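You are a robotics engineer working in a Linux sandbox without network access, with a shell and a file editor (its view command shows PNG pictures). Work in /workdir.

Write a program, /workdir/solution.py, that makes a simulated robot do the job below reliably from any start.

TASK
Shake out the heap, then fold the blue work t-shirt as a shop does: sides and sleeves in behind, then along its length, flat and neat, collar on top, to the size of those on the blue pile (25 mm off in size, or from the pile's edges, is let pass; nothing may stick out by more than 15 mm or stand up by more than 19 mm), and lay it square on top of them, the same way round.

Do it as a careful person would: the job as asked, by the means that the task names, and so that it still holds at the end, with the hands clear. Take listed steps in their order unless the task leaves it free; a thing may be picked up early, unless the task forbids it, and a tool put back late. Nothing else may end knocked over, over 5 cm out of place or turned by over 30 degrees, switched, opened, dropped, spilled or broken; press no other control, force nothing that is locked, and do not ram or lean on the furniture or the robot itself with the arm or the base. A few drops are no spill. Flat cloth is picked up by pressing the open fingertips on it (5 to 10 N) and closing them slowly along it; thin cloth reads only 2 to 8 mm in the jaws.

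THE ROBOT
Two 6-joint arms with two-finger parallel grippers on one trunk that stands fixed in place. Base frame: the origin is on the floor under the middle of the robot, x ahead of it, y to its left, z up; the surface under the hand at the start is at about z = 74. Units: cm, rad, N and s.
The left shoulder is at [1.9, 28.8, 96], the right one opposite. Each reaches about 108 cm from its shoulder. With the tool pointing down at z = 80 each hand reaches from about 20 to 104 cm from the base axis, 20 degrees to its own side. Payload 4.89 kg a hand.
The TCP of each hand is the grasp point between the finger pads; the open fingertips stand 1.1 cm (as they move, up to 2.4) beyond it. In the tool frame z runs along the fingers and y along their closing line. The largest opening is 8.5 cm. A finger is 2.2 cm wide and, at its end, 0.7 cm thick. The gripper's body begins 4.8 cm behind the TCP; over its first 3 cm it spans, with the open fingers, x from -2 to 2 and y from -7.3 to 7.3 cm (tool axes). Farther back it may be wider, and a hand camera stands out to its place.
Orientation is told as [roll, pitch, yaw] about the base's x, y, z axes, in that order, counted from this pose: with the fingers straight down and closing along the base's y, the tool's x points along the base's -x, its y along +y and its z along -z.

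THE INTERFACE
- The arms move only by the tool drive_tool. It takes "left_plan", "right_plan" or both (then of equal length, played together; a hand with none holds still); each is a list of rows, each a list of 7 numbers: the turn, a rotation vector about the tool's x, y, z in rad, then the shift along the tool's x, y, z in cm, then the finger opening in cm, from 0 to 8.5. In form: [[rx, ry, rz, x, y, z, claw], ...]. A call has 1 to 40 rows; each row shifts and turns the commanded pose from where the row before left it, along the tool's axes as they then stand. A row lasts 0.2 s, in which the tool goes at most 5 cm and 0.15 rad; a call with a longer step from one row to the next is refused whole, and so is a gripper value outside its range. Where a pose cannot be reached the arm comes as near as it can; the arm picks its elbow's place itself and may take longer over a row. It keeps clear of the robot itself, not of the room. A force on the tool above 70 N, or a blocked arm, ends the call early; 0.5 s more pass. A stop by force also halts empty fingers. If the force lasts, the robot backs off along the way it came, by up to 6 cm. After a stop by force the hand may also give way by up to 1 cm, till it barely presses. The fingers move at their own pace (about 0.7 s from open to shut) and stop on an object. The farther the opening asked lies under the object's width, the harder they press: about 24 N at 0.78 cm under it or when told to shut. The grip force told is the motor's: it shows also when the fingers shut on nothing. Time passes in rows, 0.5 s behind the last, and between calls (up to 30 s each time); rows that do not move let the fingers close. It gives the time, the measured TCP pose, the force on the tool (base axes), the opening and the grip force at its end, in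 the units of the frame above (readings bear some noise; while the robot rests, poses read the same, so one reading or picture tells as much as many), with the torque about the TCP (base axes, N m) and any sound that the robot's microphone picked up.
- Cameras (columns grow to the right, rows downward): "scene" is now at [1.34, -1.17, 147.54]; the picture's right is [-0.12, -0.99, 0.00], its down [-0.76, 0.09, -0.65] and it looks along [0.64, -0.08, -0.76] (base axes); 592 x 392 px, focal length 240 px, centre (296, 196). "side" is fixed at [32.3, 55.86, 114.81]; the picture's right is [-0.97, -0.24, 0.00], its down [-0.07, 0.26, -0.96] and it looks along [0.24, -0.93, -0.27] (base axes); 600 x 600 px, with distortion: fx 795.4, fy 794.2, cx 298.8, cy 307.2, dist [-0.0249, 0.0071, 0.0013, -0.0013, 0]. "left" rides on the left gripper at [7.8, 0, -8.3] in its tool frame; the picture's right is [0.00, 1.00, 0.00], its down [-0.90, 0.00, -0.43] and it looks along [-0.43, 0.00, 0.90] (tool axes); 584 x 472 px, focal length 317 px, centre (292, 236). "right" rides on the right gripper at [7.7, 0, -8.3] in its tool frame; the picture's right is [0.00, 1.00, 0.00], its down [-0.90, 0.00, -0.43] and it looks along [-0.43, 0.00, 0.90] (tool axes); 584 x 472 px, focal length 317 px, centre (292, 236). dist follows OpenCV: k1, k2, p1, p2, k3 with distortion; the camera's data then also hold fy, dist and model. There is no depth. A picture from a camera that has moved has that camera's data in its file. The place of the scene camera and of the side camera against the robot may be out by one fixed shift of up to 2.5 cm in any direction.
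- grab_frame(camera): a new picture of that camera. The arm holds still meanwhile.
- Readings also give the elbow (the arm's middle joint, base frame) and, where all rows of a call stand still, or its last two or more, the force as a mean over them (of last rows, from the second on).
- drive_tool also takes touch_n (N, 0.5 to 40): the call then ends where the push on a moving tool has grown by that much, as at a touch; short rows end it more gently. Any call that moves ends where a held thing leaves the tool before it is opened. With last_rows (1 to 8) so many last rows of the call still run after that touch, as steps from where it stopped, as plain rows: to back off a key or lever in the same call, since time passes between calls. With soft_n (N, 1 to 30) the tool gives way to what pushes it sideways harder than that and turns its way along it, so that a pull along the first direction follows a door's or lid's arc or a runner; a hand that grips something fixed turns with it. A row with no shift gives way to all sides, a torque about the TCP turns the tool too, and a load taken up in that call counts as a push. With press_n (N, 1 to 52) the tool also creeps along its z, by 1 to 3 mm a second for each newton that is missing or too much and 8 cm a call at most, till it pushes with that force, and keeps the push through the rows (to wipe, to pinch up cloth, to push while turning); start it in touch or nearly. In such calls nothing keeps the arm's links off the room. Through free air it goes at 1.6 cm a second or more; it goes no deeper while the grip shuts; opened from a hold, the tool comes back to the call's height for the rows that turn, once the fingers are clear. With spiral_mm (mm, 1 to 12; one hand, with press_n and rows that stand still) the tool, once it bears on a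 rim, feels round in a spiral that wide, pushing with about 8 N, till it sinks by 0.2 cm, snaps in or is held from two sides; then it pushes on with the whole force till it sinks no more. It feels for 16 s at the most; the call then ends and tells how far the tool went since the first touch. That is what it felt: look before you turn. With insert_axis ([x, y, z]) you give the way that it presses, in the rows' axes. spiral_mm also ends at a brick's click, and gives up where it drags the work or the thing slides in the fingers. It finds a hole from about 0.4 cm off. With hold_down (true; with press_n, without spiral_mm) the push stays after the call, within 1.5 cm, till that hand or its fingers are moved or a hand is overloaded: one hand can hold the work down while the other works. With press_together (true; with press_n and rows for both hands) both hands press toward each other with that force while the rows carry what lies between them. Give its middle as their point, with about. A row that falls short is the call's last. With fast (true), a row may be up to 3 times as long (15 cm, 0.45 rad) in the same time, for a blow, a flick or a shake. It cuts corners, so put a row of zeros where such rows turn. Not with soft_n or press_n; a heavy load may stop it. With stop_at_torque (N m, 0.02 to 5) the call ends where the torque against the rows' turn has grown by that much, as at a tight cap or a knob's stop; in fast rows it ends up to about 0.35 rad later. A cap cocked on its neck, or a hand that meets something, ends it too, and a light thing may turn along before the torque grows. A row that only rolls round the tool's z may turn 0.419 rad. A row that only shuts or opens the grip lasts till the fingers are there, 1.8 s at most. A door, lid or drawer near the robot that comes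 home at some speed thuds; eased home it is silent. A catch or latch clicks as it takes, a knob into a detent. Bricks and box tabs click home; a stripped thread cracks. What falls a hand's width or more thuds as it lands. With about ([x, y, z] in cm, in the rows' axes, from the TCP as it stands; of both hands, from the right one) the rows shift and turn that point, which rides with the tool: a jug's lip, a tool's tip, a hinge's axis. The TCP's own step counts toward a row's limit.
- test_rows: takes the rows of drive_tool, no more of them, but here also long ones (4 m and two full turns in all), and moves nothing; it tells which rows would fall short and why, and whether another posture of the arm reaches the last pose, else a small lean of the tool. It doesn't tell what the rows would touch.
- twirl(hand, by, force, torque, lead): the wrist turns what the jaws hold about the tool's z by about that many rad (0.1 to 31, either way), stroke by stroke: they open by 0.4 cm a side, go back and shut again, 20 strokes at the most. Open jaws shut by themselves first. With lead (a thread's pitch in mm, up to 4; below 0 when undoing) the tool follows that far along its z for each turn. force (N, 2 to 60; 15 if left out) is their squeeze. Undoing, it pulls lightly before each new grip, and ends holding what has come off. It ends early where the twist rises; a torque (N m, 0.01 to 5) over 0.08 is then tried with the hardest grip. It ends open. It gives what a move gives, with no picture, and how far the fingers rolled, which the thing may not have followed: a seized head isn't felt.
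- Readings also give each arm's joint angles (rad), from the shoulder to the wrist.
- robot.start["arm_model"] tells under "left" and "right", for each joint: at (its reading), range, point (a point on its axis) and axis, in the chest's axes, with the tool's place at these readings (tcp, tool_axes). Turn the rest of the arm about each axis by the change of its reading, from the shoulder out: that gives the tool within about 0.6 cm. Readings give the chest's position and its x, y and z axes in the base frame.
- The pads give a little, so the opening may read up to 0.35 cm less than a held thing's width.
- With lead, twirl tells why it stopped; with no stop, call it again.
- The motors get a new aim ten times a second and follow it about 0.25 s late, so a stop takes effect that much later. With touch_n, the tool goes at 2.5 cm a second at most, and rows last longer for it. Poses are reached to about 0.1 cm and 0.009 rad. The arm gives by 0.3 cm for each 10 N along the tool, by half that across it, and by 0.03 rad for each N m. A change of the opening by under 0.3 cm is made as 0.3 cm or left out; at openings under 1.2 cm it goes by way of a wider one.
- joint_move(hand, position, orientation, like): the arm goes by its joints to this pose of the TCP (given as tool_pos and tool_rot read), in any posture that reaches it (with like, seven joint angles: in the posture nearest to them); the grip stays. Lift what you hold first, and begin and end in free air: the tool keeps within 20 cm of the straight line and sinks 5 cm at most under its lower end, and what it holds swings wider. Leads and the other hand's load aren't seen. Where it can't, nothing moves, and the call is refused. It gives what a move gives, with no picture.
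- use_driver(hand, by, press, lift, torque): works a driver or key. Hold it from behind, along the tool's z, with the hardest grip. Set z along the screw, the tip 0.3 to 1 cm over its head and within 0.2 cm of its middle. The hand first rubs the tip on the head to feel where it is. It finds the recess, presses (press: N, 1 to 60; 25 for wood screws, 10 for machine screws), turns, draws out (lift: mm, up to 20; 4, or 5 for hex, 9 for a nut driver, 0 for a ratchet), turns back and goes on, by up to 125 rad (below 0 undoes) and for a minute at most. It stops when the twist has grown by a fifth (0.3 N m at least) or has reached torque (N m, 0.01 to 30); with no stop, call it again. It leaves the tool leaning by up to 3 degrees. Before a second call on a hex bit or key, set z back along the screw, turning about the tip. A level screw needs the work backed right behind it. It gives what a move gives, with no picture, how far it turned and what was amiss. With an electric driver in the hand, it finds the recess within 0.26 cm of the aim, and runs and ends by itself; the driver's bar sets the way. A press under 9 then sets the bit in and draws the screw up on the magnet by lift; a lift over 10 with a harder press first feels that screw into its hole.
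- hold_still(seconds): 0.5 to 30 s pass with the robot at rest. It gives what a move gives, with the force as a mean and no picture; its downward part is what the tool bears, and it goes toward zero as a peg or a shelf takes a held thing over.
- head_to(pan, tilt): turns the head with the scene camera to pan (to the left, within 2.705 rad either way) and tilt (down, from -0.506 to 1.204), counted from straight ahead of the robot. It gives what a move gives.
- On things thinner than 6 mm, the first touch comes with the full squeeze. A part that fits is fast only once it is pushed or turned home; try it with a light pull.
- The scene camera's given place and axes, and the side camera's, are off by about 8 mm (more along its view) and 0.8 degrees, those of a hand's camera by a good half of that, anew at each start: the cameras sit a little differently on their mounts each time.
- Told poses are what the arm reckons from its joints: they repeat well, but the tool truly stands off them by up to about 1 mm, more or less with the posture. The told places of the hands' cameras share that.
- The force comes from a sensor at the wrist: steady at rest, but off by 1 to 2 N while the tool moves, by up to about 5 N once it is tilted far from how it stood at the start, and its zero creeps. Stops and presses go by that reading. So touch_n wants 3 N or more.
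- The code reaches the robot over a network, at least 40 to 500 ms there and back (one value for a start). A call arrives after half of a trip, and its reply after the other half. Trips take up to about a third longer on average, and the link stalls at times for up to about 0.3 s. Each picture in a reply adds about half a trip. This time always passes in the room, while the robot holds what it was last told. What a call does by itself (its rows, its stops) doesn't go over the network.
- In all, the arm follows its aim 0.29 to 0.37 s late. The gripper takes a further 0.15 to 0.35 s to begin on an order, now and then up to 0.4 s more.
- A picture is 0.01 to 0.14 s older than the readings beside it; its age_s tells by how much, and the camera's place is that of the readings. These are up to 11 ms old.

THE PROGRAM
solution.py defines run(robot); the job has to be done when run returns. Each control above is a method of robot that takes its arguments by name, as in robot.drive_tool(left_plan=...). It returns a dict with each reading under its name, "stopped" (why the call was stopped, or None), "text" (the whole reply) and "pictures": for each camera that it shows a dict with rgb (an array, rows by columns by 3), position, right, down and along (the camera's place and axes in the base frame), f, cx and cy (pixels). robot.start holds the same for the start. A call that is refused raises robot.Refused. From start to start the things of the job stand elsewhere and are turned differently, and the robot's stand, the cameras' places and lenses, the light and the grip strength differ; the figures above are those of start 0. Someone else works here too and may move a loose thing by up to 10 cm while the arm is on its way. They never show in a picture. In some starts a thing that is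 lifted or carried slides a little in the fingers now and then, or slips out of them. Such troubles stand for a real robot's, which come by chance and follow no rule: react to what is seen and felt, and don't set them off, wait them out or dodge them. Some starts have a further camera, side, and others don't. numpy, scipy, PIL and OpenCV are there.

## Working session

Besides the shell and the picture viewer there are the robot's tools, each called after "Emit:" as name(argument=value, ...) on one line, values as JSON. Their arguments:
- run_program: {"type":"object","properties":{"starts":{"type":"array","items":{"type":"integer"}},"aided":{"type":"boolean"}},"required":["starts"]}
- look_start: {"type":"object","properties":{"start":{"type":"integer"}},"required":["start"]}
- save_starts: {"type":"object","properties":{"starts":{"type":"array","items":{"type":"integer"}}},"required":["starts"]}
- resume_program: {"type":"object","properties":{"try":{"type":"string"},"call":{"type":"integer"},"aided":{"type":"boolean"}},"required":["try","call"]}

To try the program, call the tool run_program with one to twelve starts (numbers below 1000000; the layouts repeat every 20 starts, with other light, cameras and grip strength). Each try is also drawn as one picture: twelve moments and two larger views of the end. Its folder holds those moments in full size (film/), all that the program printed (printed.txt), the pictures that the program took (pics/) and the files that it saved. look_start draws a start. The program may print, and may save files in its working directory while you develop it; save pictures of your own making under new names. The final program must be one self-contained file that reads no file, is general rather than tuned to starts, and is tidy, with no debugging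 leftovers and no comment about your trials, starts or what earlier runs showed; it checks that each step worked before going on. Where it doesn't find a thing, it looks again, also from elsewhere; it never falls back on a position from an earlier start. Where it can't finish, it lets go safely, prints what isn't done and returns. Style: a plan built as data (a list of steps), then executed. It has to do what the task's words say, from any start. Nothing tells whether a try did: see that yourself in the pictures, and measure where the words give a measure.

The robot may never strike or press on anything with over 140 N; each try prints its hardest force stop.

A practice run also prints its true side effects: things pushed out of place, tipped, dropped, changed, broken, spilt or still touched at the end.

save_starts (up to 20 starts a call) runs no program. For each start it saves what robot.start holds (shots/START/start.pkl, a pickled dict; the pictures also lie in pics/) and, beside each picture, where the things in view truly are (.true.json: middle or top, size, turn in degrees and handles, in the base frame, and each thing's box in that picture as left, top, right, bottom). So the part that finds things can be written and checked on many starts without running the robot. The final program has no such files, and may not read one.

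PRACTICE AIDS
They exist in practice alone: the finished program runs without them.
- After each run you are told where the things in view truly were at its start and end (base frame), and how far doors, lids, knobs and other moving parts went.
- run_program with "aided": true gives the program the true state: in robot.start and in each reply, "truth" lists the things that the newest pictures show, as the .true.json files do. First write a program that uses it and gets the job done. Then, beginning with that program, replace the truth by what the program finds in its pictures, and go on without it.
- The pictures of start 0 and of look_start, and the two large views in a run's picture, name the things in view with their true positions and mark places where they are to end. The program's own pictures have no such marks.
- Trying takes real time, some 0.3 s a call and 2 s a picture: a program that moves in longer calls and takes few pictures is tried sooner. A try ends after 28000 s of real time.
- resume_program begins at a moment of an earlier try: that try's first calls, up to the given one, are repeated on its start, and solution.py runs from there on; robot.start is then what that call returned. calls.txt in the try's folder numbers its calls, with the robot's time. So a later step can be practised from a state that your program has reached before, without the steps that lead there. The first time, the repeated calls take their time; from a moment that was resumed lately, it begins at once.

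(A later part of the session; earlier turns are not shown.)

View /workdir/tmp/s1.png

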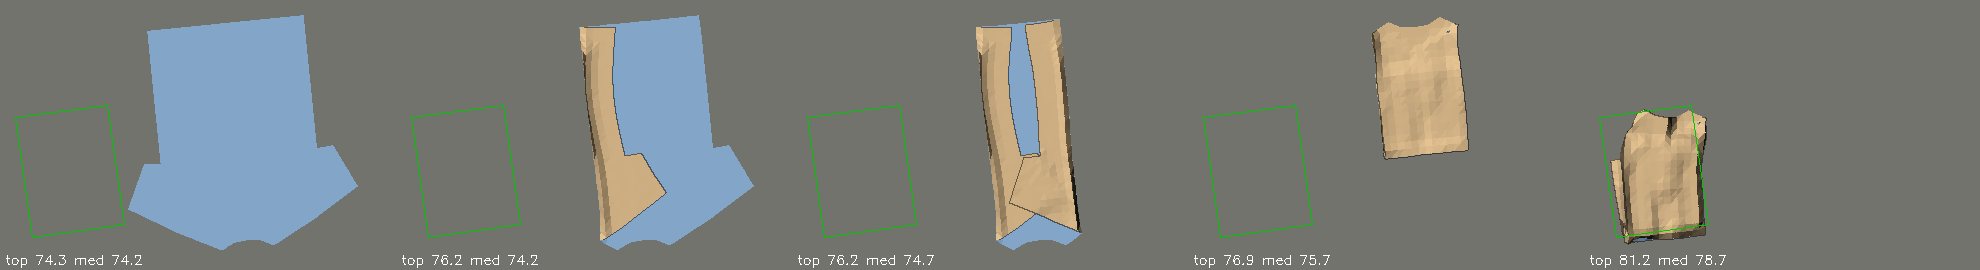

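```bash
cd /workdir; cat mk.sh; wc -l src/*.py; cat src/c_job.py
```

```text
#!/bin/bash
# usage: mk.sh [extra python lines for practice]
cd /workdir; cat src/a_head.py src/b_see.py src/c_job.py > src/final.py; cat src/final.py src/hooks.py > solution.py; for l in "$@"; do echo "$l" >> solution.py; done
   299 src/a_head.py
   218 src/b_see.py
   653 src/c_job.py
  1170 src/final.py
   115 src/hooks.py
  2455 total
# ---------------------------------------------------------------- handling cloth

HANG_AT, HANG_Z = np.array([46.0, -2.0]), 150.0
TUNE = dict(depth=1.5, arch=(0.55, 1))
ONE_CORNER = 0.6                                # jaws wider than this hold more than one corner
LOFT = np.array([1.3, 0.6])                     # a fresh fold looks this much longer and wider than one on the pile
TWO_LAYERS, ALL_LAYERS = 0.3, 0.5               # jaws narrower than this hold less of a folded shirt


@dataclass
class Job:
    """What the steps know and hand on to one another."""
    arms: Arms
    pile: Frame = None
    pile_z: float = BENCH_Z + 3
    pile_print: np.ndarray = None               # along and across, on the pile
    shirt: Frame = None
    cloth: np.ndarray = None                    # where the shirt was last seen in the plan view
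    corners: dict = None                        # where each hand is to take it up
    just_held: np.ndarray = None
    depth: float = 60.0                         # how far down it last hung
    by_hem: bool = False
    print_seen: bool = False
    on_pile: bool = False
    setbacks: int = 0


def shirt_in(job, pictures, z=BENCH_Z + 0.4):
    """The plan view of some pictures, and the shirt's patch in it, which is empty if they do not show it."""
    view, valid = plan_view(pictures, z)
    valid &= NEAR_BENCH & ~job.pile.covers(GRID, 2.5)
    for camera in (picture['position'] for picture in pictures):
        valid &= ~job.pile.covers(GRID + (camera[:2] - GRID) * (job.pile_z - z) / (camera[2] - z), 2)
    return view, max(patches(blue(view) & valid), key=area, default=np.zeros_like(valid))


def survey(job, z=BENCH_Z + 0.4):
    """Looks for the shirt from over the middle of the bench and, failing that, from farther left."""
    pictures = []
    for y in (-9, 32):
        pictures += look_down(job.arms, (53, y))
        view, job.cloth = shirt_in(job, pictures, z)
        if area(job.cloth) > 150:
            return view, job.cloth
    raise Setback('the shirt is not to be seen on the bench')


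def can_pinch(job, points):
    """Whether points are on the bench, in reach and clear of the pile."""
    reach = np.min([size(points - arm_base(h)) for h in HANDS], 0)
    return (points > [BENCH_X[0] + 0.5, BENCH_Y[0] + 4]).all(-1) & (reach < 106) & ~job.pile.covers(points, 4.5)


def press_and_close(arms, grips, z, opening, force):
    """Presses the open fingertips on the cloth and closes them along it; grips is hand -> (point, yaw)."""
    aside, over, near, down, nudge = {}, {}, {}, {}, {}
    for hand, (point, yaw) in grips.items():
        lean = lean_for(hand, [*point, z + 3])
        if size(lean) > 0.01:                   # both fingertips have to stay level with the bench
            radial = nearest_angle(angle_of(lean), yaw, np.pi)
            yaw = radial + np.clip(yaw - radial, -0.8, 0.8)
            lean = heading(yaw) * (lean @ lean) / (heading(yaw) @ lean)
        tilt = size(lean)
        low = tips_at(point + unit(lean) * min(3 * tilt, 1) * 0.8 * np.cos(tilt),
                      z + 0.75 - 0.75 * (opening / 7) ** 2 * np.cos(tilt) + 1.1 * np.sin(tilt), lean)['point']
        aside[hand] = to([min(point[0], 70), SIDE[hand] * max(SIDE[hand] * point[1], 16), z + 28], yaw, claw=opening)
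        over[hand], near[hand], down[hand] = (to(np.add(low, [0, 0, up]), yaw, lean, opening) for up in (11, 2, 0))
        nudge[hand] = np.r_[0.12 * heading(yaw), 0]
    arms.move([aside] * (len(grips) - 1) + [over, near, {**down, 'rows': 2}])
    closing = [opening, opening, *np.linspace(opening, 1.2, 5)[1:]]
    arms.move([{h: to(by=nudge[h] * (-1) ** k, claw=claw) for h in grips} for k, claw in enumerate(closing)]
              + [each(grips, claw=0), each(grips)], press_n=force)


def pinch(arms, grips, body, z=BENCH_Z, opening=4.0, force=7, least=EMPTY):
    """Pinches the cloth. A hand whose jaws close to less than least tries again, nearer to the point body."""
    for tries_left in (2, 1, 0):
        press_and_close(arms, grips, z, opening, force)
        grips = {h: (point + unit(body - point), yaw) for h, (point, yaw) in grips.items() if arms.width(h) <= least}
        if not (grips and tries_left):
            break
        arms.move([each(grips, claw=opening), each(grips, by=[0, 0, 5])])
    expect(all(arms.holds(h) for h in grips), 'a pinch has caught no cloth')


def slide_and_close(arms, frame, bites, opening):
    """Slides one finger along the bench against a side edge and shuts the other finger on it.
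    bites is hand -> (along, across) in frame, where the fingertips end."""
    aside, over, down, slide = {}, {}, {}, {}
    for h, bite in bites.items():
        inward, point = -np.sign(bite[1]) * frame.axes[1], frame.at(*bite)
        lean = lean_for(h, [*point, BENCH_Z + 3], 0.6 * inward)
        middle = middle_yaw(h, point, lean)
        yaw = np.clip(nearest_angle(frame.angle + np.pi, -SIDE[h] * np.pi / 2), middle - 2.9, middle + 2.9)
        lowest = min((tool_axes(yaw, lean) @ [x, y * (opening / 2 + 0.7), FINGERTIP - 1.3 * (opening / 8.5) ** 2])[2]
                     for x in (-1.1, 1.1) for y in (-1, 1))
        low = np.r_[tips_at(point - 2 * inward, 0, lean)['point'][:2], BENCH_Z + 0.15 - lowest]
        aside[h] = to([min(low[0], 70), low[1] + 16 * SIDE[h], 105], yaw, claw=opening)
        over[h], down[h] = to(low + [*(-2 * inward), 9], yaw, lean, opening), to(low, yaw, lean, opening)
        slide[h] = np.r_[inward, 0]
    arms.move([aside, over, {**down, 'step': 3}, {}])
    strokes = [(0, opening)] + [(2 / 3, opening)] * 3 + [(0.12, claw) for claw in np.linspace(opening, 1.2, 4)[1:]] + [(0, 0)] * 2
    arms.move([{h: to(by=way * slide[h], claw=claw) for h in bites} for way, claw in strokes], press_n=3)


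def slip_out(ways, opening):
    """Waypoints that open the jaws, draw them out from the cloth and lift them; ways is hand -> vector."""
    return [each(ways, claw=opening), {'rows': 3, **{h: to(by=[*way, 0.35]) for h, way in ways.items()}}, each(ways, by=[0, 0, 12])]


def scoop(arms, frame, bites, opening, least=EMPTY):
    """Takes hold of side edges. A hand whose jaws close to less than least tries again, farther in."""
    for tries_left in (1, 0):
        slide_and_close(arms, frame, bites, opening)
        bites = {h: (along, across - 0.6 * np.sign(across)) for h, (along, across) in bites.items() if arms.width(h) <= least}
        if not (bites and tries_left):
            break
        arms.move(slip_out({h: 4 * np.sign(across) * frame.axes[1] for h, (_, across) in bites.items()}, opening))
    expect(all(arms.holds(h) for h in bites), 'a hand has missed the edge')


def pinch_pair(arms, points, body):
    """Pinches an edge with both hands, closing along the line between them; body is a point on the rest."""
    angle = angle_of(-left_of(points['left'] - points['right']))
    spin = np.pi * ((body - points['left']) @ heading(angle) > 0)
    grips = {}
    for h in HANDS:
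        yaw = angle - SIDE[h] * spin
        arms.half_turn[h] = SIDE[h] * np.pi * (abs(yaw - arm_plane(h, points[h])[0]) > 3.5)
        grips[h] = points[h], yaw + arms.half_turn[h]
    pinch(arms, grips, body)


def farthest_tip(job, cloth, anchor):
    points = GRID[cloth & can_pinch(job, GRID)]
    expect(len(points), 'no tip of the shirt lies free')
    return points[np.argmax(size(points - anchor))]


def pinch_tip(job, hand, cloth, anchor):
    """Pinches the tip of the cloth that lies farthest from anchor, after a close look at it."""
    tip = farthest_tip(job, cloth, anchor)
    slant = np.clip((size(tip - arm_base(hand)) - 72) / 35, 0, 0.7)
    job.arms.move([{hand: camera_aim([tip[0] - 30 * np.tan(slant), np.clip(tip[1], -36, 47), BENCH_Z + 30], 0.26 + slant)}])
    _, close = shirt_in(job, [hand_picture(job.arms, hand)], BENCH_Z + 0.7)
    close &= can_pinch(job, GRID)
    if area(close & (size(GRID - tip) < 11)) > 2:
        cloth, tip = close, farthest_tip(job, close & (size(GRID - tip) < 11), anchor)
    job.arms.half_turn[hand] = 0.0
    yaw = nearest_angle(angle_of(tip - anchor) + np.pi / 2, 0, np.pi)
    pinch(job.arms, {hand: (bite_at(cloth & can_pinch(job, GRID), tip, 1.8), yaw)}, GRID[cloth].mean(0), opening=4.5)


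def shaking(hands):
    return [each(hands, by=[0, 0, -14]), each(hands, by=[0, 0, 14])] * 2


def hanging_view(arms, top):
    """The scene camera's view of the upright plane that the shirt hangs in. Returns it, the shirt's patch,
    and for each pixel how far down from top and how far across it lies (not a number where unseen)."""
    down, across = np.meshgrid(np.arange(12, 88, 1 / PIXELS), np.arange(-30, 19, 1 / PIXELS), indexing='ij')
    view, valid = resample([arms.picture('scene')],
                           np.dstack([np.full(down.shape, HANG_AT[0]), HANG_AT[1] + across, top - FINGERTIP - down]))
    found = [mask for mask in patches(blue(view) & valid) if down[mask].min() < 24]
    expect(found, 'the shirt does not hang from the hands')
    return view, found[0], np.where(valid, down, np.nan), across


def trail(arms, hand):
    """Shakes the shirt from one hand and lowers it sideways, so that its lowest tip trails on the bench."""
    side, top = SIDE[hand], HANG_Z + 8
    arms.move([{hand: to(by=[0, 0, 8]), OTHER[hand]: to(by=[0, 0, 8], claw=4.5)},
               {hand: to([52, (arms.place(hand)[1] + HANG_AT[1]) / 2, 122], 0), OTHER[hand]: parked(OTHER[hand])},
               {hand: to([*HANG_AT, top])}, *shaking([hand]), {'rows': 3}])
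    expect(arms.holds(hand), 'the shirt has slipped from the hand')
    _, cloth, down, _ = hanging_view(arms, top)
    start, end = (-20, 21) if hand == 'left' else (9, -32)
    z = min(BENCH_Z + np.nanmax(down[cloth]) + 7, top)
    arms.move([{hand: to([50, start, z])}, {'rows': 2},
               {hand: to([58, end, max(z - 46, BENCH_Z + 10)], lean=(0, -0.4 * side)), 'step': 7}])


def hang(job):
    """Hangs the shirt taut between the hands, shakes it, and sees how it hangs."""
    arms = job.arms
    span = np.clip(arms.span() - 3, 24, 64)
    arms.move([each(by=[0, 0, 10]), arms.abreast(HANG_AT + [9, 0], 108, span), arms.abreast(HANG_AT, HANG_Z, span)])
    arms.move([{'step': 1, **{h: to(by=[0, SIDE[h] * (82 - span) / 2, 0]) for h in HANDS}}], touch_n=3.5)
    span = arms.span() - 1.2
    arms.move([arms.abreast(HANG_AT, HANG_Z, span), *shaking(HANDS), {'rows': 3}])
    expect(all(arms.holds(h) for h in HANDS), 'the shirt has slipped from a hand')
    view, cloth, down, across = hanging_view(arms, HANG_Z)
    shoulders = [np.nanmax(down[cloth & (np.abs(across - lane) < 2)], initial=0) for lane in (-16, 16)]
    body = (np.abs(across) < 15) & (down < 48)
    upright = abs(np.angle(rib_directions(view, cloth)[body].mean())) < 0.3
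    job.depth = np.nanmax(down[cloth])
    job.by_hem = 42.5 < span < 51.5 and 58 < job.depth < 78 and min(shoulders) > 49 and cloth[body].mean() > 0.95 and upright
    job.print_seen = area(cloth & ~blue(view) & (np.abs(across) < 12)) > 8


def drag_on(arms, lane, span, short, high):
    """Waypoints that lower the hanging shirt before the bench and draw it on, the hands ending at lane's
    origin. They stay high over the bench till they are short of the end."""
    def way(x, z, **how):
        return arms.abreast(lane.at((x - lane.origin[0]) / np.cos(lane.angle)), z, span, lane.angle, **how)

    before, end = BENCH_X[0] - 6, lane.origin[0]
    return [way(before, HANG_Z, step=8), {'rows': 2}, way(before, HANG_Z - 20), way(before + 18, BENCH_Z + 22, step=8),
            way(end - short, BENCH_Z + high, spin=0.4, step=8), way(end, BENCH_Z + 3.9, spin=0, step=5)]


def put_down(job, waypoints):
    """Plays the waypoints, lets go with both hands and notes where."""
    job.arms.move([*waypoints, each(claw=4.5), each(by=[0, 0, 12])])
    job.just_held = np.array([job.arms.place(h)[:2] for h in HANDS])
    job.arms.move(job.arms.withdrawn())


def spread(job):
    """Lays the hanging shirt out on the bench; the left hand comes down only beyond the pile."""
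    span = job.arms.span()
    lane = Frame(np.array([0, max(-13, span / 2 - 42)]), 0.0)
    in_the_way = GRID[job.pile.covers(GRID) & (GRID[..., 1] < lane.origin[1] + span / 2 + 6)]
    lane.origin[0] = min(max(BENCH_X[0] + job.depth + 10, in_the_way[:, 0].max(initial=78) + 12), 101)
    put_down(job, drag_on(job.arms, lane, span, short=5, high=11))


def align_scene_camera(job):
    """Finds how the scene camera sits, so that it shows the shirt's outline where the hand's camera saw it."""
    picture = job.arms.picture('scene')
    inside = depth_in(ndimage.binary_fill_holes(blue(picture['rgb'])))
    outline = np.insert(GRID[depth_in(job.cloth) == 1][::3], 2, BENCH_Z + 0.5, axis=1)
    doubt = np.array([1.5, 1.5, 1.5, 0.015, 0.015, 0.015])

    def misfit(error):
        pixels = project(remounted(picture, error * doubt), outline)
        return np.r_[ndimage.map_coordinates(inside, pixels[::-1], order=1, mode='nearest'), error]

    job.arms.mount_error['scene'] = optimize.least_squares(misfit, np.zeros(6), loss='soft_l1').x * doubt


def roll_in(job, side, hands):
    """Draws a turned side farther over till the scene camera shows its crease where it belongs.
    hands are those at the sleeve and at the hem. The second crease makes up for the first."""
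    arms, shirt = job.arms, job.shirt
    goal = job.pile.width / 2 - np.array([0.4, 0.5])
    if side < 0:
        goal -= np.clip(np.nan_to_num(crease(shirt, job.cloth, 1) - goal), -1, 1)
    for _ in range(2):
        _, cloth = shirt_in(job, [remounted(arms.picture('scene'), arms.mount_error['scene'])], BENCH_Z + 0.7)
        slid = np.median([edge(shirt, job.cloth, along, -side) - edge(shirt, cloth, along, -side) for along in range(42, 62, 2)])
        chest, hem = np.clip(np.nan_to_num(crease(shirt, cloth, side) - np.clip(slid, -2, 2) - goal), 0, 3)
        pulls = 2 * np.array([chest, max(hem - 0.3 * chest, 0)])
        if pulls.max() < 0.6:
            return
        arms.move([{'step': 2.5, **{h: to(by=[*(-side * pull * shirt.axes[1]), 0]) for h, pull in zip(hands, pulls)}}])


# ---------------------------------------------------------------- the pile

def see_pile(job, pictures):
    """The frame of the neat rectangle of cloth that the pictures show; once the pile is known, of one like it."""
    view, valid = plan_view(pictures, job.pile_z - 0.6)
    for mask in patches(blue(view) & valid & NEAR_BENCH):
        box, known = box_round(mask, np.pi), job.pile
        if 600 < area(mask) > 0.9 * box.length * box.width and box.length < 50:
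            seen = collar_frame(mask, np.pi)[0]
            if known is None or (size(seen.middle - known.middle) < 22
< truncated lines 279-358 >
....move([dict(left=parked('left'))])
    pinch_tip(job, hand, cloth, anchor)
    return hand


def shake_out(job):
    """Goes from tip to lowest tip, hand to hand, till two far corners are held; then spreads the shirt."""
    arms, hand = job.arms, take_first_tip(job)
    for turn in range(4):
        trail(arms, hand)
        job.on_pile = False
        thin, anchor = arms.width(hand) < ONE_CORNER, arms.place(hand)[:2]
        _, cloth = shirt_in(job, [arms.picture('scene')])
        hand = OTHER[hand]
        pinch_tip(job, hand, cloth & (SIDE[hand] * (GRID[..., 1] - anchor[1]) > 17), anchor)
        if turn > 0 and thin:
            break
    hang(job)
    spread(job)


def take_hem(job):
    """Takes up the likeliest pair of corners; if that is not the hem, spreading from it lays the hem bare."""
    for tries_left in (3, 2, 1, 0):
        job.just_held = np.array(list(job.corners.values()))
        pinch_pair(job.arms, job.corners, GRID[job.cloth].mean(0))
        hang(job)
        if job.by_hem or not tries_left:
            return
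        spread(job)
        corners_lie_open(job)


def turn_round(job):
    """If the front faces the robot, lays the hem down pointing away from it and changes hands."""
    arms, span = job.arms, job.arms.span()
    if not job.print_seen:
        return
    put_down(job, [arms.abreast((53, -22), 145, span - 2, 0.7, step=9), arms.abreast((55, -25), 113, span, 0.9, step=8),
                   arms.abreast((61, -17), 92, span, 1.3, 1.0, step=7), arms.abreast((64, 0), 77.6, span, np.pi / 2, 0, step=6)])
    _, cloth = survey(job)
    corners = {h: bite_at(cloth, held + [0, 3] + 3 * unit(held - job.just_held.mean(0)))
               for h, held in zip(HANDS, job.just_held[::-1])}
    pinch_pair(arms, corners, GRID[cloth].mean(0))
    hang(job)


def lay_face_down(job):
    """Lays the shirt out beside the pile, collar near."""
    beside = GRID[job.pile.covers(GRID) & (np.abs(GRID[..., 0] - BENCH_X[0] - 18) < 8)][:, 1].min(initial=32) - 36
    lane = Frame(np.array([BENCH_X[0] + 66.5, -4.0]), np.arctan2(-4 - beside, 47))
    put_down(job, drag_on(job.arms, lane, job.arms.span(), short=15, high=8))
    job.shirt = lane


def fold_side(job, side):
    """Turns one side over the back, taut between a hand at the sleeve and a hand at the hem."""
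    arms, shirt, cloth = job.arms, job.shirt, job.cloth
    far, near = HANDS[::side]
    outward = side * shirt.axes[1]
    along = {near: 3 + max(range(12, 20), key=lambda place: edge(shirt, cloth, place, side)),
             far: far_end(shirt, cloth, side * 20) - 1.8}
    bite = {h: edge(shirt, cloth, along[h], side) - (TUNE['depth'] if h == near else 1.5) for h in HANDS}
    hinge = {near: job.pile.width / 2 + 0.8, far: job.pile.width / 2}

    def take(hand):
        pinch(arms, {hand: (shirt.at(along[hand], side * bite[hand]), shirt.angle)}, shirt.middle, opening=3.5)

    def over(hand, turn):
        # The sleeve comes in low, so that its cuff trails and does not land on edge.
        arch, end_height, lean, taut = (TUNE['arch'][0] * (1 + TUNE['arch'][1] * np.cos(turn)), 3.0, 0.8, -0.5) if hand == near else (0.8, 1.8, 0, 0.5)
        radius = bite[hand] - hinge[hand]
        point = shirt.at(along[hand] + taut * np.sin(turn), side * (hinge[hand] + radius * np.cos(turn)))
        return tips_at(point, BENCH_Z + arch * radius * np.sin(turn) + end_height * turn / np.pi, outward * lean)

    arms.move([{h: parked(h) for h in HANDS}])
    align_scene_camera(job)
    take(near)
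    arms.move([{near: tips_at(shirt.at(along[near], side * 23), BENCH_Z + max(bite[near] - 23, 4), outward * 0.8)},
               {far: to([*shirt.at(along[far] - 22, side * 34), BENCH_Z + 22], shirt.angle)}])
    take(far)
    arms.move([{'step': 5, **{h: over(h, turn) for h in HANDS}} for turn in np.linspace(1.0, np.pi, 6)])
    expect(all(arms.holds(h) for h in HANDS), 'the side has slipped from a hand')
    roll_in(job, side, (near, far))
    arms.move([{near: to(claw=2.2), far: to(claw=3.5)},
               {near: to(by=[*(-3 * outward), 2.5]), far: to(by=[*(-2 * outward), 0.4]), 'rows': 2}, each(by=[0, 0, 9]),
               *arms.withdrawn()])


def fold_length(job):
    """Lifts the shirt by its shoulders, which draws it nearer, and lays the chest over the hem."""
    arms, shirt = job.arms, job.shirt
    scoop(arms, shirt, {h: (5.6, SIDE[h] * (edge(shirt, job.cloth, 6.6, SIDE[h]) - 2.9)) for h in HANDS}, opening=4)
    arms.half_turn = {h: 0.0 for h in HANDS}
    span, end = size(arms.tip('left') - arms.tip('right')) + 2.4, 2 * job.pile.length - 8.6
    path = [  # along, height, half turns of the wrists, inward lean, cm a row
        (4.6, 4, 0.95, 0.6, 6), (-7.4, 10, 0.8, 0.7, 6), (-5.4, 12, 0.45, 0.7, 6), (2.6, 9, 0.15, 0.7, 6),
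        (15.6, 7, 0.05, 0.7, 6), (end - 20, 7, 0, 0.7, 6),
        (end - 8, 11, 0, 0.7, 10), (end - 2.5, 6.8, 0, 0.7, 10), (end, 2.6, 0, 0.6, 3)]
    arms.move([arms.abreast(shirt.at(along), BENCH_Z + FINGERTIP + height, span, shirt.angle, turns * np.pi, inward, step=step)
               for along, height, turns, inward, step in path], ease=3)
    expect(all(arms.holds(h) for h in HANDS), 'a shoulder has slipped from the hand')
    arms.move(slip_out({h: SIDE[h] * 4.5 * shirt.axes[1] for h in HANDS}, 2.6) + arms.withdrawn())


def lay_on_pile(job):
    """Takes all layers at the side next to the pile and draws the shirt up on to it, lying flat."""
    look_at_pile(job)
    arms, shirt, pile = job.arms, job.shirt, job.pile
    # The hands stop a little short: the held edge falls forward when they open. In a turn the cloth lags.
    turn = nearest_angle(pile.angle - shirt.angle, 0)
    goal = Frame(pile.at((pile.length - shirt.length) / 2 - 0.4 + 2.5 * turn, 1.5 + 1.5 * turn), shirt.angle + 0.96 * turn - 0.026)
    along = max(2 * shirt.length - SHIRT_LENGTH, 4.3) + 6.2         # well over the hem, which lies beneath
    side = edge(shirt, job.cloth, along, -1)
    lane = next((lane for lane in np.arange(4 - side, 0) if size(goal.at(shirt.length - 2, lane) - arm_base('right')) < 106.3), 0.0)
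    held = {'left': (along, 2.9 - side), 'right': (far_end(shirt, job.cloth, lane) - 1.7, lane)}
    arms.move([dict(left=parked('left'))])
    pinch(arms, {'right': (shirt.at(*held['right']), nearest_angle(shirt.angle + np.pi / 2, -np.pi / 2))}, shirt.middle,
          z=BENCH_Z + 0.7, opening=5, force=8, least=TWO_LAYERS)
    scoop(arms, shirt, {'left': (along, 3.7 - side)}, opening=5, least=ALL_LAYERS)
    yaws, leans = {h: arms.state(h)[3] for h in HANDS}, {'left': np.zeros(2), 'right': np.array([0, -0.7])}

    def way(part, short, height, step):
        frame = Frame(shirt.origin + part * (goal.at(0, short) - shirt.origin), shirt.angle + part * (goal.angle - shirt.angle))
        return {'step': step, **{h: tips_at(frame.at(*held[h]), job.pile_z + height, leans[h] @ frame.axes * min(part / 0.3, 1),
                                            yaw=yaws[h] + frame.angle - shirt.angle) for h in HANDS}}

    path = [  # part of the way to a place beside the goal, how far beside, height over the pile, cm a row
        (0.06, 16, 0.2, 2), (0.3, 16, 9, 4), (1, 16, 9, 4), (1, 7, 6.75, 4), (1, 0.6, 4.5, 2), (1, 0, 2.6, 1)]
    job.on_pile = True
    arms.move([way(*stage) for stage in path], ease=3)
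    expect(all(arms.holds(h) for h in HANDS), 'the shirt has slipped from a hand')
    arms.move(slip_out({'left': -2.5 * pile.axes[1], 'right': 2 * pile.axes[0]}, 3.5) + [dict(right=to([45, 0, 110], 0))])
    pat(job, [pile.at(along - 1, -10.5), pile.at(pile.length - 3.2, lane + 0.5)])


def clear(job, hands):
    """Opens the hands where they are and parks them."""
    arms = job.arms
    arms.move([each(hands, claw=4.5), {h: to(by=[0, 0, 10 * (arms.place(h)[2] < 100)]) for h in hands}])
    arms.move(arms.withdrawn(hands))


def set_down(job, hands):
    """Lays what the hands hold in the middle of the bench."""
    half = min(job.arms.span() / 2, 20) * (len(hands) - 1)
    job.arms.move([{h: to([x, SIDE[h] * half - 12, z], 0) for h in hands} for x, z in ((50, 115), (48, 145), (56, 115), (74, 82))])


def let_go(job):
    """Sets down whatever is carried, and takes the hands clear."""
    arms = job.arms
    holding = [h for h in HANDS if arms.holds(h)]
    if any(arms.place(h)[2] > BENCH_Z + 20 or arms.place(h)[0] < BENCH_X[0] + 3 for h in holding):
        if len(holding) == 1:
            succeeds(clear, job, [OTHER[holding[0]]])
        hanging = len(holding) == 2 and arms.place('left')[2] > HANG_Z - 20
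        if not (hanging and succeeds(spread, job)):
            succeeds(set_down, job, holding)
    succeeds(clear, job, HANDS)


# ---------------------------------------------------------------- the checks

def pile_is_measured(job):
    pictures = over_pile(job)
    job.pile = see_pile(job, pictures)
    expect(job.pile, 'the pile is not where it was seen')
    job.pile_print = print_on_pile(job, pictures, job.pile_z)


def corners_lie_open(job):
    """Chooses the corners to take up next."""
    view, cloth = survey(job)
    for score, ends in corner_pairs(view, cloth, job.just_held):
        bites = np.array([bite_at(cloth, end) for end in ends])
        job.corners = max((dict(zip(HANDS, order)) for order in (bites, bites[::-1])), key=room_for)
        if score > 0.6 and room_for(job.corners) > 0 and can_pinch(job, bites).all():
            return
    raise Setback('no pair of corners lies open')


def hangs_by_hem(job):
    expect(job.by_hem and all(job.arms.holds(h) for h in HANDS), 'the shirt does not hang open from its hem')


def back_faces_robot(job):
    hangs_by_hem(job)
    expect(not job.print_seen, 'the front still faces the robot')


def lies_face_down(job):
    view, cloth = survey(job)
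    lane = Frame(job.shirt.origin, job.shirt.angle)
    neck, misfit = fit_neck(cloth, Frame(lane.at(lane.local(GRID[cloth])[:, 0].min()), lane.angle), 18, turn=1)
    end = far_end(lane, cloth, 0, 6) - 6
    hem = lane.at(end, (edge(lane, cloth, end, 1) - edge(lane, cloth, end, -1)) / 2)
    job.shirt = Frame(neck.origin, angle_of(hem - neck.origin), size(hem - neck.origin) + 6)
    sides = [edge(job.shirt, cloth, along, side) for along in range(34, 60, 4) for side in (1, -1)]
    sleeves = [max(edge(job.shirt, cloth, along, side) for along in range(12, 20)) for side in (1, -1)]
    expect(misfit < 0.9 and job.shirt.length > 65 and np.ptp(sides) < 2.5 and min(sides) > 21.5, 'the shirt does not lie flat')
    expect(min(sleeves) > 26.3, 'a sleeve does not lie out')
    expect(area(~blue(view) & ndimage.binary_erosion(cloth, iterations=8)) < 8, 'the shirt lies face up')


def one_side_is_in(job):
    _, cloth = survey(job, BENCH_Z + 0.7)
    fold = np.array([edge(job.shirt, cloth, along, 1) for along in range(8, 60, 2)])
    expect(np.abs(fold - job.pile.width / 2).max() < 2.3, 'the side has not folded in evenly')
    expect(min(edge(job.shirt, cloth, along, -1) for along in range(14, 60, 2)) > 21, 'the other side no longer lies flat')


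def lies_as_strip(job):
    _, cloth = survey(job, BENCH_Z + 0.7)
    strip, misfit = collar_frame(cloth, nearest_angle(job.shirt.angle, 0, np.pi))
    expect(misfit < 1.0 and strip.length > 64 and abs(strip.width - job.pile.width) < 2.5, 'the sides have not folded in evenly')
    job.shirt = strip


def lies_folded(job):
    view, cloth = survey(job, BENCH_Z + 1.5)
    folded, misfit = collar_frame(cloth, nearest_angle(job.shirt.angle, np.pi, np.pi))
    expect(misfit < 1.0 and print_spot(view, ndimage.binary_erosion(cloth, iterations=8)) is not None,
           'collar and print do not lie on top')
    job.shirt, job.on_pile = folded, False
    excess = np.array([folded.length - job.pile.length, folded.width - job.pile.width]) - LOFT
    expect(np.abs(excess).max() < 2.2, 'the folded shirt is not the size of the pile')


def lies_on_pile(job):
    pictures, z = over_pile(job), job.pile_z + 2.5
    view, valid = plan_view(pictures, z)
    found = [mask for mask in patches(blue(view) & valid & NEAR_BENCH) if (mask & job.pile.covers(GRID, -8)).any()]
    expect(found and job.pile.covers(GRID[found[0]], 2.6).all(), 'the shirt juts out from the pile')
    expect(size(print_on_pile(job, pictures, z) - job.pile_print) < 2.5, "the shirt's print does not lie over the pile's")


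# ---------------------------------------------------------------- the plan

@dataclass
class Step:
    name: str
    do: Callable
    check: Callable
    back_to: str                                # where to go on if what the step starts from is lost


PLAN = [
    Step('find the pile', find_pile, pile_is_measured, 'find the pile'),
    Step('shake out the heap', shake_out, corners_lie_open, 'shake out the heap'),
    Step('take up the hem', take_hem, hangs_by_hem, 'shake out the heap'),
    Step('turn the back to the robot', turn_round, back_faces_robot, 'take up the hem'),
    Step('lay the shirt face down', lay_face_down, lies_face_down, 'take up the hem'),
    Step('fold in one side and sleeve', partial(fold_side, side=1), one_side_is_in, 'shake out the heap'),
    Step('fold in the other side and sleeve', partial(fold_side, side=-1), lies_as_strip, 'shake out the heap'),
    Step('fold along the length', fold_length, lies_folded, 'shake out the heap'),
    Step('lay the shirt on the pile', lay_on_pile, lies_on_pile, 'shake out the heap'),
]
NAMES = [step.name for step in PLAN]
MOST_SETBACKS, MOST_SECONDS = 12, 1000


def succeeds(action, job, *arguments):
    try:
        action(job, *arguments)
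    except (Setback, job.arms.robot.Refused):
        return False
    return True


def step_to_resume(job, index, failures):
    """Where to go on after a setback: at the same step if what it starts from is still there, or else at an
    earlier one; the farther back, the more often the step has failed."""
    back = [NAMES.index(step.back_to) for step in PLAN]
    if index > 0:
        succeeds(look_at_pile, job)
    for _ in range(failures - 1):
        index = back[index]
    while back[index] != index and not succeeds(PLAN[index - 1].check, job):
        index = back[index]
    return index


def run(robot):
    job, index, failed = Job(Arms(robot)), 0, []
    while index < len(PLAN):
        step = PLAN[index]
        try:
            step.do(job)
            step.check(job)
            index += 1
        except (Setback, robot.Refused) as reason:
            print(f'Could not {step.name}: {reason}')
            let_go(job)
            job.setbacks += 1
            if job.setbacks > MOST_SETBACKS or job.arms.reading['t'] > MOST_SECONDS:
                print('Not done:', '; '.join(NAMES[index:]))
                return
            failed.append(index)
            index = step_to_resume(job, index, failed.count(index))
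            if PLAN[index].back_to == NAMES[index]:
                failed.clear()
    succeeds(clear, job, HANDS)
    print('The shirt lies folded on the pile.')
```

```bash
cd /workdir; cat src/hooks.py
```

```text
# ---- practice-only logging
import time as _time, pickle as _pickle, traceback as _tb
_LOG=open('log.txt','w'); _TXT=open('texts.txt','w'); np.set_printoptions(legacy='1.25')
def _f(x):
    if isinstance(x,Frame): return f'F({x.origin[0]:.1f},{x.origin[1]:.1f},{np.degrees(x.angle):.1f}deg,{x.length:.1f}x{x.width:.1f})'
    if isinstance(x,np.ndarray): return str(np.round(x,1).tolist()).replace(' ','')
    if isinstance(x,(tuple,list)): return '('+','.join(map(_f,x))+')'
    if isinstance(x,dict): return _f(list(x.values()))
    return str(round(x,2)) if isinstance(x,float) else str(x)
def log(*a): print(*map(_f,a),file=_LOG,flush=True)
class _Stop(BaseException): pass
_S=dict(n=0,truth='',t0=None,cap=1e9,last=None,step='',stop_at=())
_call=Arms.call
def _piles(o):
    x=str([(t['centre'],t['yaw']) for t in (o.get('truth') or []) if t.get('name','').startswith('folded')]).replace(' ','')
    if x!='[]' and x not in _S.setdefault('piles',set()): log('  true pile',x); _S['piles'].add(x)
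def _logged(s,name,**k):
    t=_time.time(); t0=s.reading['t']
    if _S['t0'] is None: _S['t0']=t0
    o=_call(s,name,**k); _S['n']+=1; L=s.reading; n=_S['n']
    tr=[x for x in (o.get('truth') or []) if x.get('name','').startswith('blue')]
    if name=='grab_frame':
        _pickle.dump({'pic':o['pictures'][k['camera']],'truth':o.get('truth'),'mount':s.mount_error.get(k['camera'])},open(f'p{n:03d}.pkl','wb'))
        _piles(o)
        if tr:
            x=str([tr[0][a] for a in ('top_z','own_corners','neck','lies_open')]).replace(' ',''); _S['last']=tr[0]
            if x!=_S['truth']: log(f'#{n} pic',k['camera'],x)
            _S['truth']=x
        return o
    extra=[l[:150] for l in o.get('text','').split('\n') if 'reach' in l or 'short' in l or 'sound' in l]
    log(f"#{n} t={L['t']} dt={L['t']-t0:.1f} n={max([len(v) for a,v in k.items() if a.endswith('plan')]+[0])} r={_time.time()-t:.0f}", *[f"|{np.round(L[h+'_tool_pos'],1).tolist()} w={L[h+'_grip_width']} F={np.round(L[h+'_wrist_force']).astype(int).tolist()}".replace(', ',',') for h in HANDS],(o.get('stopped') or '')[:90],*extra)
    _TXT.write(f'#{n} {name} '+o.get('text','')+'\n'); _TXT.flush()
    if _S['step'] in _S.get('film',()) and name=='drive_tool' and (min(L[h+'_tool_pos'][2] for h in HANDS)<100 or any(s.holds(h) for h in HANDS)):
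        for c in dict.fromkeys(_S['cams']+['scene']*(_S['step']=='lay_on_pile')+list(HANDS)*('press_n' in k and _S.get('close',0))): 
            g=s.robot.grab_frame(camera=c); cv2.imwrite(f's{n:03d}_{c}.jpg',g['pictures'][c]['rgb'][:,:,::-1]); _piles(g)
    return o
Arms.call=_logged
def keep(name,view,mask=None,marks=()):
    _pickle.dump({'view':np.ascontiguousarray(np.clip(view[:,:,::-1],0,255).astype('u1')),'mask':mask,'marks':marks,'truth':_S['last']},open(f"v{_S['n']:03d}_{name}.pkl",'wb'))
def _wrap(name,after):
    f=globals()[name]
    def g(*a,**k):
        r=f(*a,**k); after(r,*a,**k); return r
    globals()[name]=g
_wrap('survey',lambda r,job,*a,**k:keep(_S['step'],*r))
_wrap('print_on_pile',lambda r,*a:log('  print',r))
_wrap('see_pile',lambda r,job,p:log('  pile',r,job.pile_z))
_wrap('calibrate',lambda r,job:log('  mount',job.arms.mount_error['left']*[10,10,10,1000,1000,1000]))
def _hung(r,job):
    log('  hang',job.depth,job.by_hem,job.arms.span(),'print',job.print_seen)
    if not job.by_hem and job.arms.reading['t']-_S['t0']>_S['cap']: log('CAP'); raise _Stop()
_wrap('hang',_hung)
_wrap('hanging_view',lambda r,arms,top:(log('  hangs',float(np.nanmax(r[2][r[1]]))),cv2.imwrite(f"h{_S['n']:03d}.jpg",r[0][:,::-1,::-1].astype('u1'))))
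_wrap('fit_neck',lambda r,*a,**k:log('  neck',r))
_wrap('collar_frame',lambda r,m,a:log('  collar',r,[(round(edge(r[0],m,v,1),1),round(edge(r[0],m,v,-1),1)) for v in range(6,int(r[0].length),6)]))
_wrap('crease',lambda r,f,m,s:log('  crease',s,r,[round(edge(f,m,v,s),1) for v in range(9,66,4)],'other',[round(edge(f,m,v,-s),1) for v in range(42,62,4)]))
_wrap('align_scene_camera',lambda r,job:log('  scene mount',job.arms.mount_error['scene']*[10,10,10,1000,1000,1000]))
_wrap('corner_pairs',lambda r,*a:log('  pairs',r[:3]))
_press=press_and_close
def press_and_close(arms,grips,*a):
    log('  pinch',list(grips),grips); _press(arms,grips,*a)
def _step(step,tag):
    do,check=step.do,step.check; step.tag=tag
    def g(job):
        t=job.arms.reading['t']-(_S['t0'] or 0)
        if t>_S['cap'] and tag in ('shake_out','take_hem'): log('CAP'); raise _Stop()
        _S['step']=tag; log('STEP',tag,job.shirt)
        try: do(job)
        except (Setback,job.arms.robot.Refused) as e:
            log('SETBACK',tag,e)
            if tag in _S['stop_at']: raise _Stop()
            raise
        _S['fresh']=tag
    def c(job):
        fresh=_S.pop('fresh',None)==tag
        try: _S['ok']=0; check(job); _S['ok']=1
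        except Setback as e:
            log('CHECK FAILED' if fresh else 'recheck failed',tag,e)
            if fresh and any(w in str(e) for w in _S.get('go_on',())) and (tag=='fold_left' or 23<job.shirt.width<36 and (job.shirt.length>64 if tag=='fold_right' else 30<job.shirt.length<42)): return
            if tag in _S['stop_at']: raise _Stop()
            raise
        finally:
            if tag in ('lay_face_down','fold_left'): log('  edges',job.shirt,[(round(edge(job.shirt,job.cloth,v,1),1),round(edge(job.shirt,job.cloth,v,-1),1)) for v in (7,11,18,26,34,42,50,58,64)])
            if fresh and tag=='lay_on_pile' and _S.get('profile'): _final(job)
    step.do,step.check=g,c
def _stereo(job):
    for d in (-8,0,8): job.arms.move([dict(left=camera_aim([job.pile.middle[0],job.pile.middle[1]+d,job.pile_z+43],np.arctan(d/40)-.26,-1.57))]); job.arms.picture('left')
    log('STEREO',_S['n'])
def _final(job):
    P=job.pile; A=job.arms; _pickle.dump((P.origin,P.angle,P.length,P.width,job.pile_z,_S['n']),open('final.pkl','wb')); log('FINAL',P)
    _stereo(job)
    if 'pat' in TUNE and _S.get('ok'):
        pat(job,[P.at(*s) for s in TUNE['pat']]); _stereo(job)
    if _S.get('redo') and A.reading['t']<_S['redo']:
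        let_go(job); log('REDO at',step_to_resume(job,8,1)); hand=take_first_tip(job); trail(A,hand); A.picture('scene'); log('REDONE',hand); raise _Stop()


for _s,_t in zip(PLAN,'find_pile shake_out take_hem turn_round lay_face_down fold_left fold_right fold_length lay_on_pile'.split()): _step(_s,_t)
_run=run
def run(robot):
    _S['cams']=['side' if 'side' in robot.start.get('pictures',()) else 'scene']
    if _S.get('by_start'): v=_S['by_start'][int(robot.start['left_tool_pos'][0]*100)%len(_S['by_start'])]; TUNE.update(v); log('VARIANT',str(v))
    if _S.get('variants'):
        k=int(np.argmin([size(np.array(p)-robot.start['left_tool_pos']) for p,_ in _S['variants']])); TUNE.update(_S['variants'][k][1]); log('VARIANT',str(_S['variants'][k][1]))
    if _S.get('resume'):
        name,pile,z,mount,angle=_S['resume']; k=[s.tag for s in PLAN].index(name); first=PLAN[k-1].check
        def setup(job):
            job.pile,job.pile_z=Frame(np.array(pile[:2]),np.radians(pile[2]),*pile[3:]),z; job.arms.mount_error['left']=np.array(mount)/[10,10,10,1000,1000,1000]
            _S['step']='setup'; job.shirt=Frame(np.array([34.,-9]),angle); first(job)
        PLAN[:k]=[Step(n,lambda job:0,lambda job:0,n) for n in NAMES[:k]]; PLAN[0].do=setup
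    try: _run(robot)
    except _Stop: pass
    except Exception: log('CRASH',_tb.format_exc()); raise
```

```bash
cd /workdir; ./mk.sh "_S.update(cap=270,go_on=['evenly','size of'],profile=1,redo=380,stop_at=('lay_on_pile',),by_start=[dict(depth=1.5,pat=[(16,4.5),(16,-4.5)]),dict(depth=1.0,pat=[(18.5,4.5),(18.5,-4.5),(16,0)]),dict(depth=1.0,pat=[(16,4.5),(16,-4.5)]),dict(depth=1.5,pat=[(18.5,4.5),(18.5,-4.5),(16,0)])])"; python -c "import ast;ast.parse(open('solution.py').read())"; sed -n 275,362p src/c_job.py
```

```text
    return look_down(job.arms, job.pile.middle, (0.02, 0.5))


def print_on_pile(job, pictures, z):
    """Where the print lies on the pile's top shirt, along and across."""
    view, valid = plan_view(pictures, z)
    spot = print_spot(view, valid & job.pile.covers(GRID, -4))
    expect(spot is not None, 'no print shows on top of the pile')
    return job.pile.local(spot)


def look_at_pile(job):
    """Measures the pile anew; the last measure stands while the shirt lies on or against the pile."""
    if not job.on_pile:
        job.pile = see_pile(job, over_pile(job)) or job.pile


def calibrate(job):
    """Finds how the left hand's camera sits on its mount, from several views of the print on the pile."""
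    pictures, spots = [], []
    for offset, tilt, yaw in (((0, 0, 46), 0.5, 0), ((0, 0, 46), 0.1, 0), ((0, -30, 46), 0.15, 0), ((0, -6, 24), 0.4, 0),
                              ((0, -6, 24), 0.1, -1.5), ((-12, -20, 44), -0.25, -1.5), ((6, -6, 44), 0.2, -2.6),
                              ((0, -4, 44), 0.3, -1.3)):
        job.arms.move([dict(left=camera_aim(np.r_[job.pile.middle, job.pile_z] + offset, tilt, yaw))])
        picture = job.arms.picture('left')
        picture['last_row'] = picture['cy'] + 0.2 * picture['f']
        view, valid = plan_view([picture], job.pile_z)
        spot = print_spot(view, valid & job.pile.covers(GRID, -4))
        if spot is not None and valid[size(GRID - spot) < 6.5].all():
            pictures.append(picture)
            spots.append(np.r_[spot, job.pile_z])

    def misfit(guess):
        errors = [project(remounted(p, guess), np.r_[guess[6:], job.pile_z]) - project(p, s) for p, s in zip(pictures, spots)]
        return np.r_[np.ravel(errors) / 0.5, guess[:6] / [0.5, 0.5, 1.5, 0.008, 0.008, 0.008]]

    if len(pictures) >= 4:
        job.arms.mount_error['left'] = optimize.least_squares(misfit, np.r_[np.zeros(6), spots[0][:2]]).x[:6]


def pat(job, spots):
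    """Presses the open fingertips lightly on the shirt on the pile, to flatten what the jaws have raised."""
    yaw = nearest_angle(job.pile.angle + np.pi / 2, -np.pi / 2, np.pi)
    job.arms.move([dict(left=tips_at(spot, job.pile_z + height, yaw=yaw, claw=6), step=step, rows=2)
                   for spot in spots for height, step in ((10, 11), (1.3, 3), (1.3, 3), (10, 4))])


# ---------------------------------------------------------------- the steps

def find_pile(job):
    arms, job.pile = job.arms, None
    arms.call('head_to', pan=0.0, tilt=0.8)
    for y in (40, 15, -15):
        job.pile = job.pile or see_pile(job, look_down(arms, (53, y)))
    expect(job.pile, 'the pile is not to be seen')
    arms.move([dict(left=tips_at(job.pile.middle, BENCH_Z + 11, yaw=0, claw=0))])
    expect(arms.move([dict(left=to(by=[0, 0, -10]), step=1)], touch_n=3), 'the top of the pile is not to be felt')
    job.pile_z = arms.place('left')[2] - FINGERTIP
    arms.move([dict(left=to(by=[0, 0, 10], claw=4))])
    calibrate(job)


def take_first_tip(job):
    """Pinches the shirt at a tip, another one after each setback, or off the pile. Returns which hand has it."""
    try:
        _, cloth = survey(job)
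    except Setback:
        expect(job.on_pile, 'the shirt is not to be seen')
        pinch(job.arms, {'left': (job.pile.at(job.pile.length - 5), 0)}, job.pile.middle, z=job.pile_z + 0.7, opening=5)
        return 'left'
    anchor = GRID[cloth].mean(0) + 25 * heading(2.4 * job.setbacks) * (job.setbacks > 0)
    hand = 'left' if farthest_tip(job, cloth, anchor)[1] > 10 else 'right'
    if hand == 'right':
        job.arms.move([dict(left=parked('left'))])
    pinch_tip(job, hand, cloth, anchor)
    return hand


def shake_out(job):
    """Goes from tip to lowest tip, hand to hand, till two far corners are held; then spreads the shirt."""
    arms, hand = job.arms, take_first_tip(job)
    for turn in range(4):
        trail(arms, hand)
        job.on_pile = False
        thin, anchor = arms.width(hand) < ONE_CORNER, arms.place(hand)[:2]
        _, cloth = shirt_in(job, [arms.picture('scene')])
        hand = OTHER[hand]
        pinch_tip(job, hand, cloth & (SIDE[hand] * (GRID[..., 1] - anchor[1]) > 17), anchor)
```

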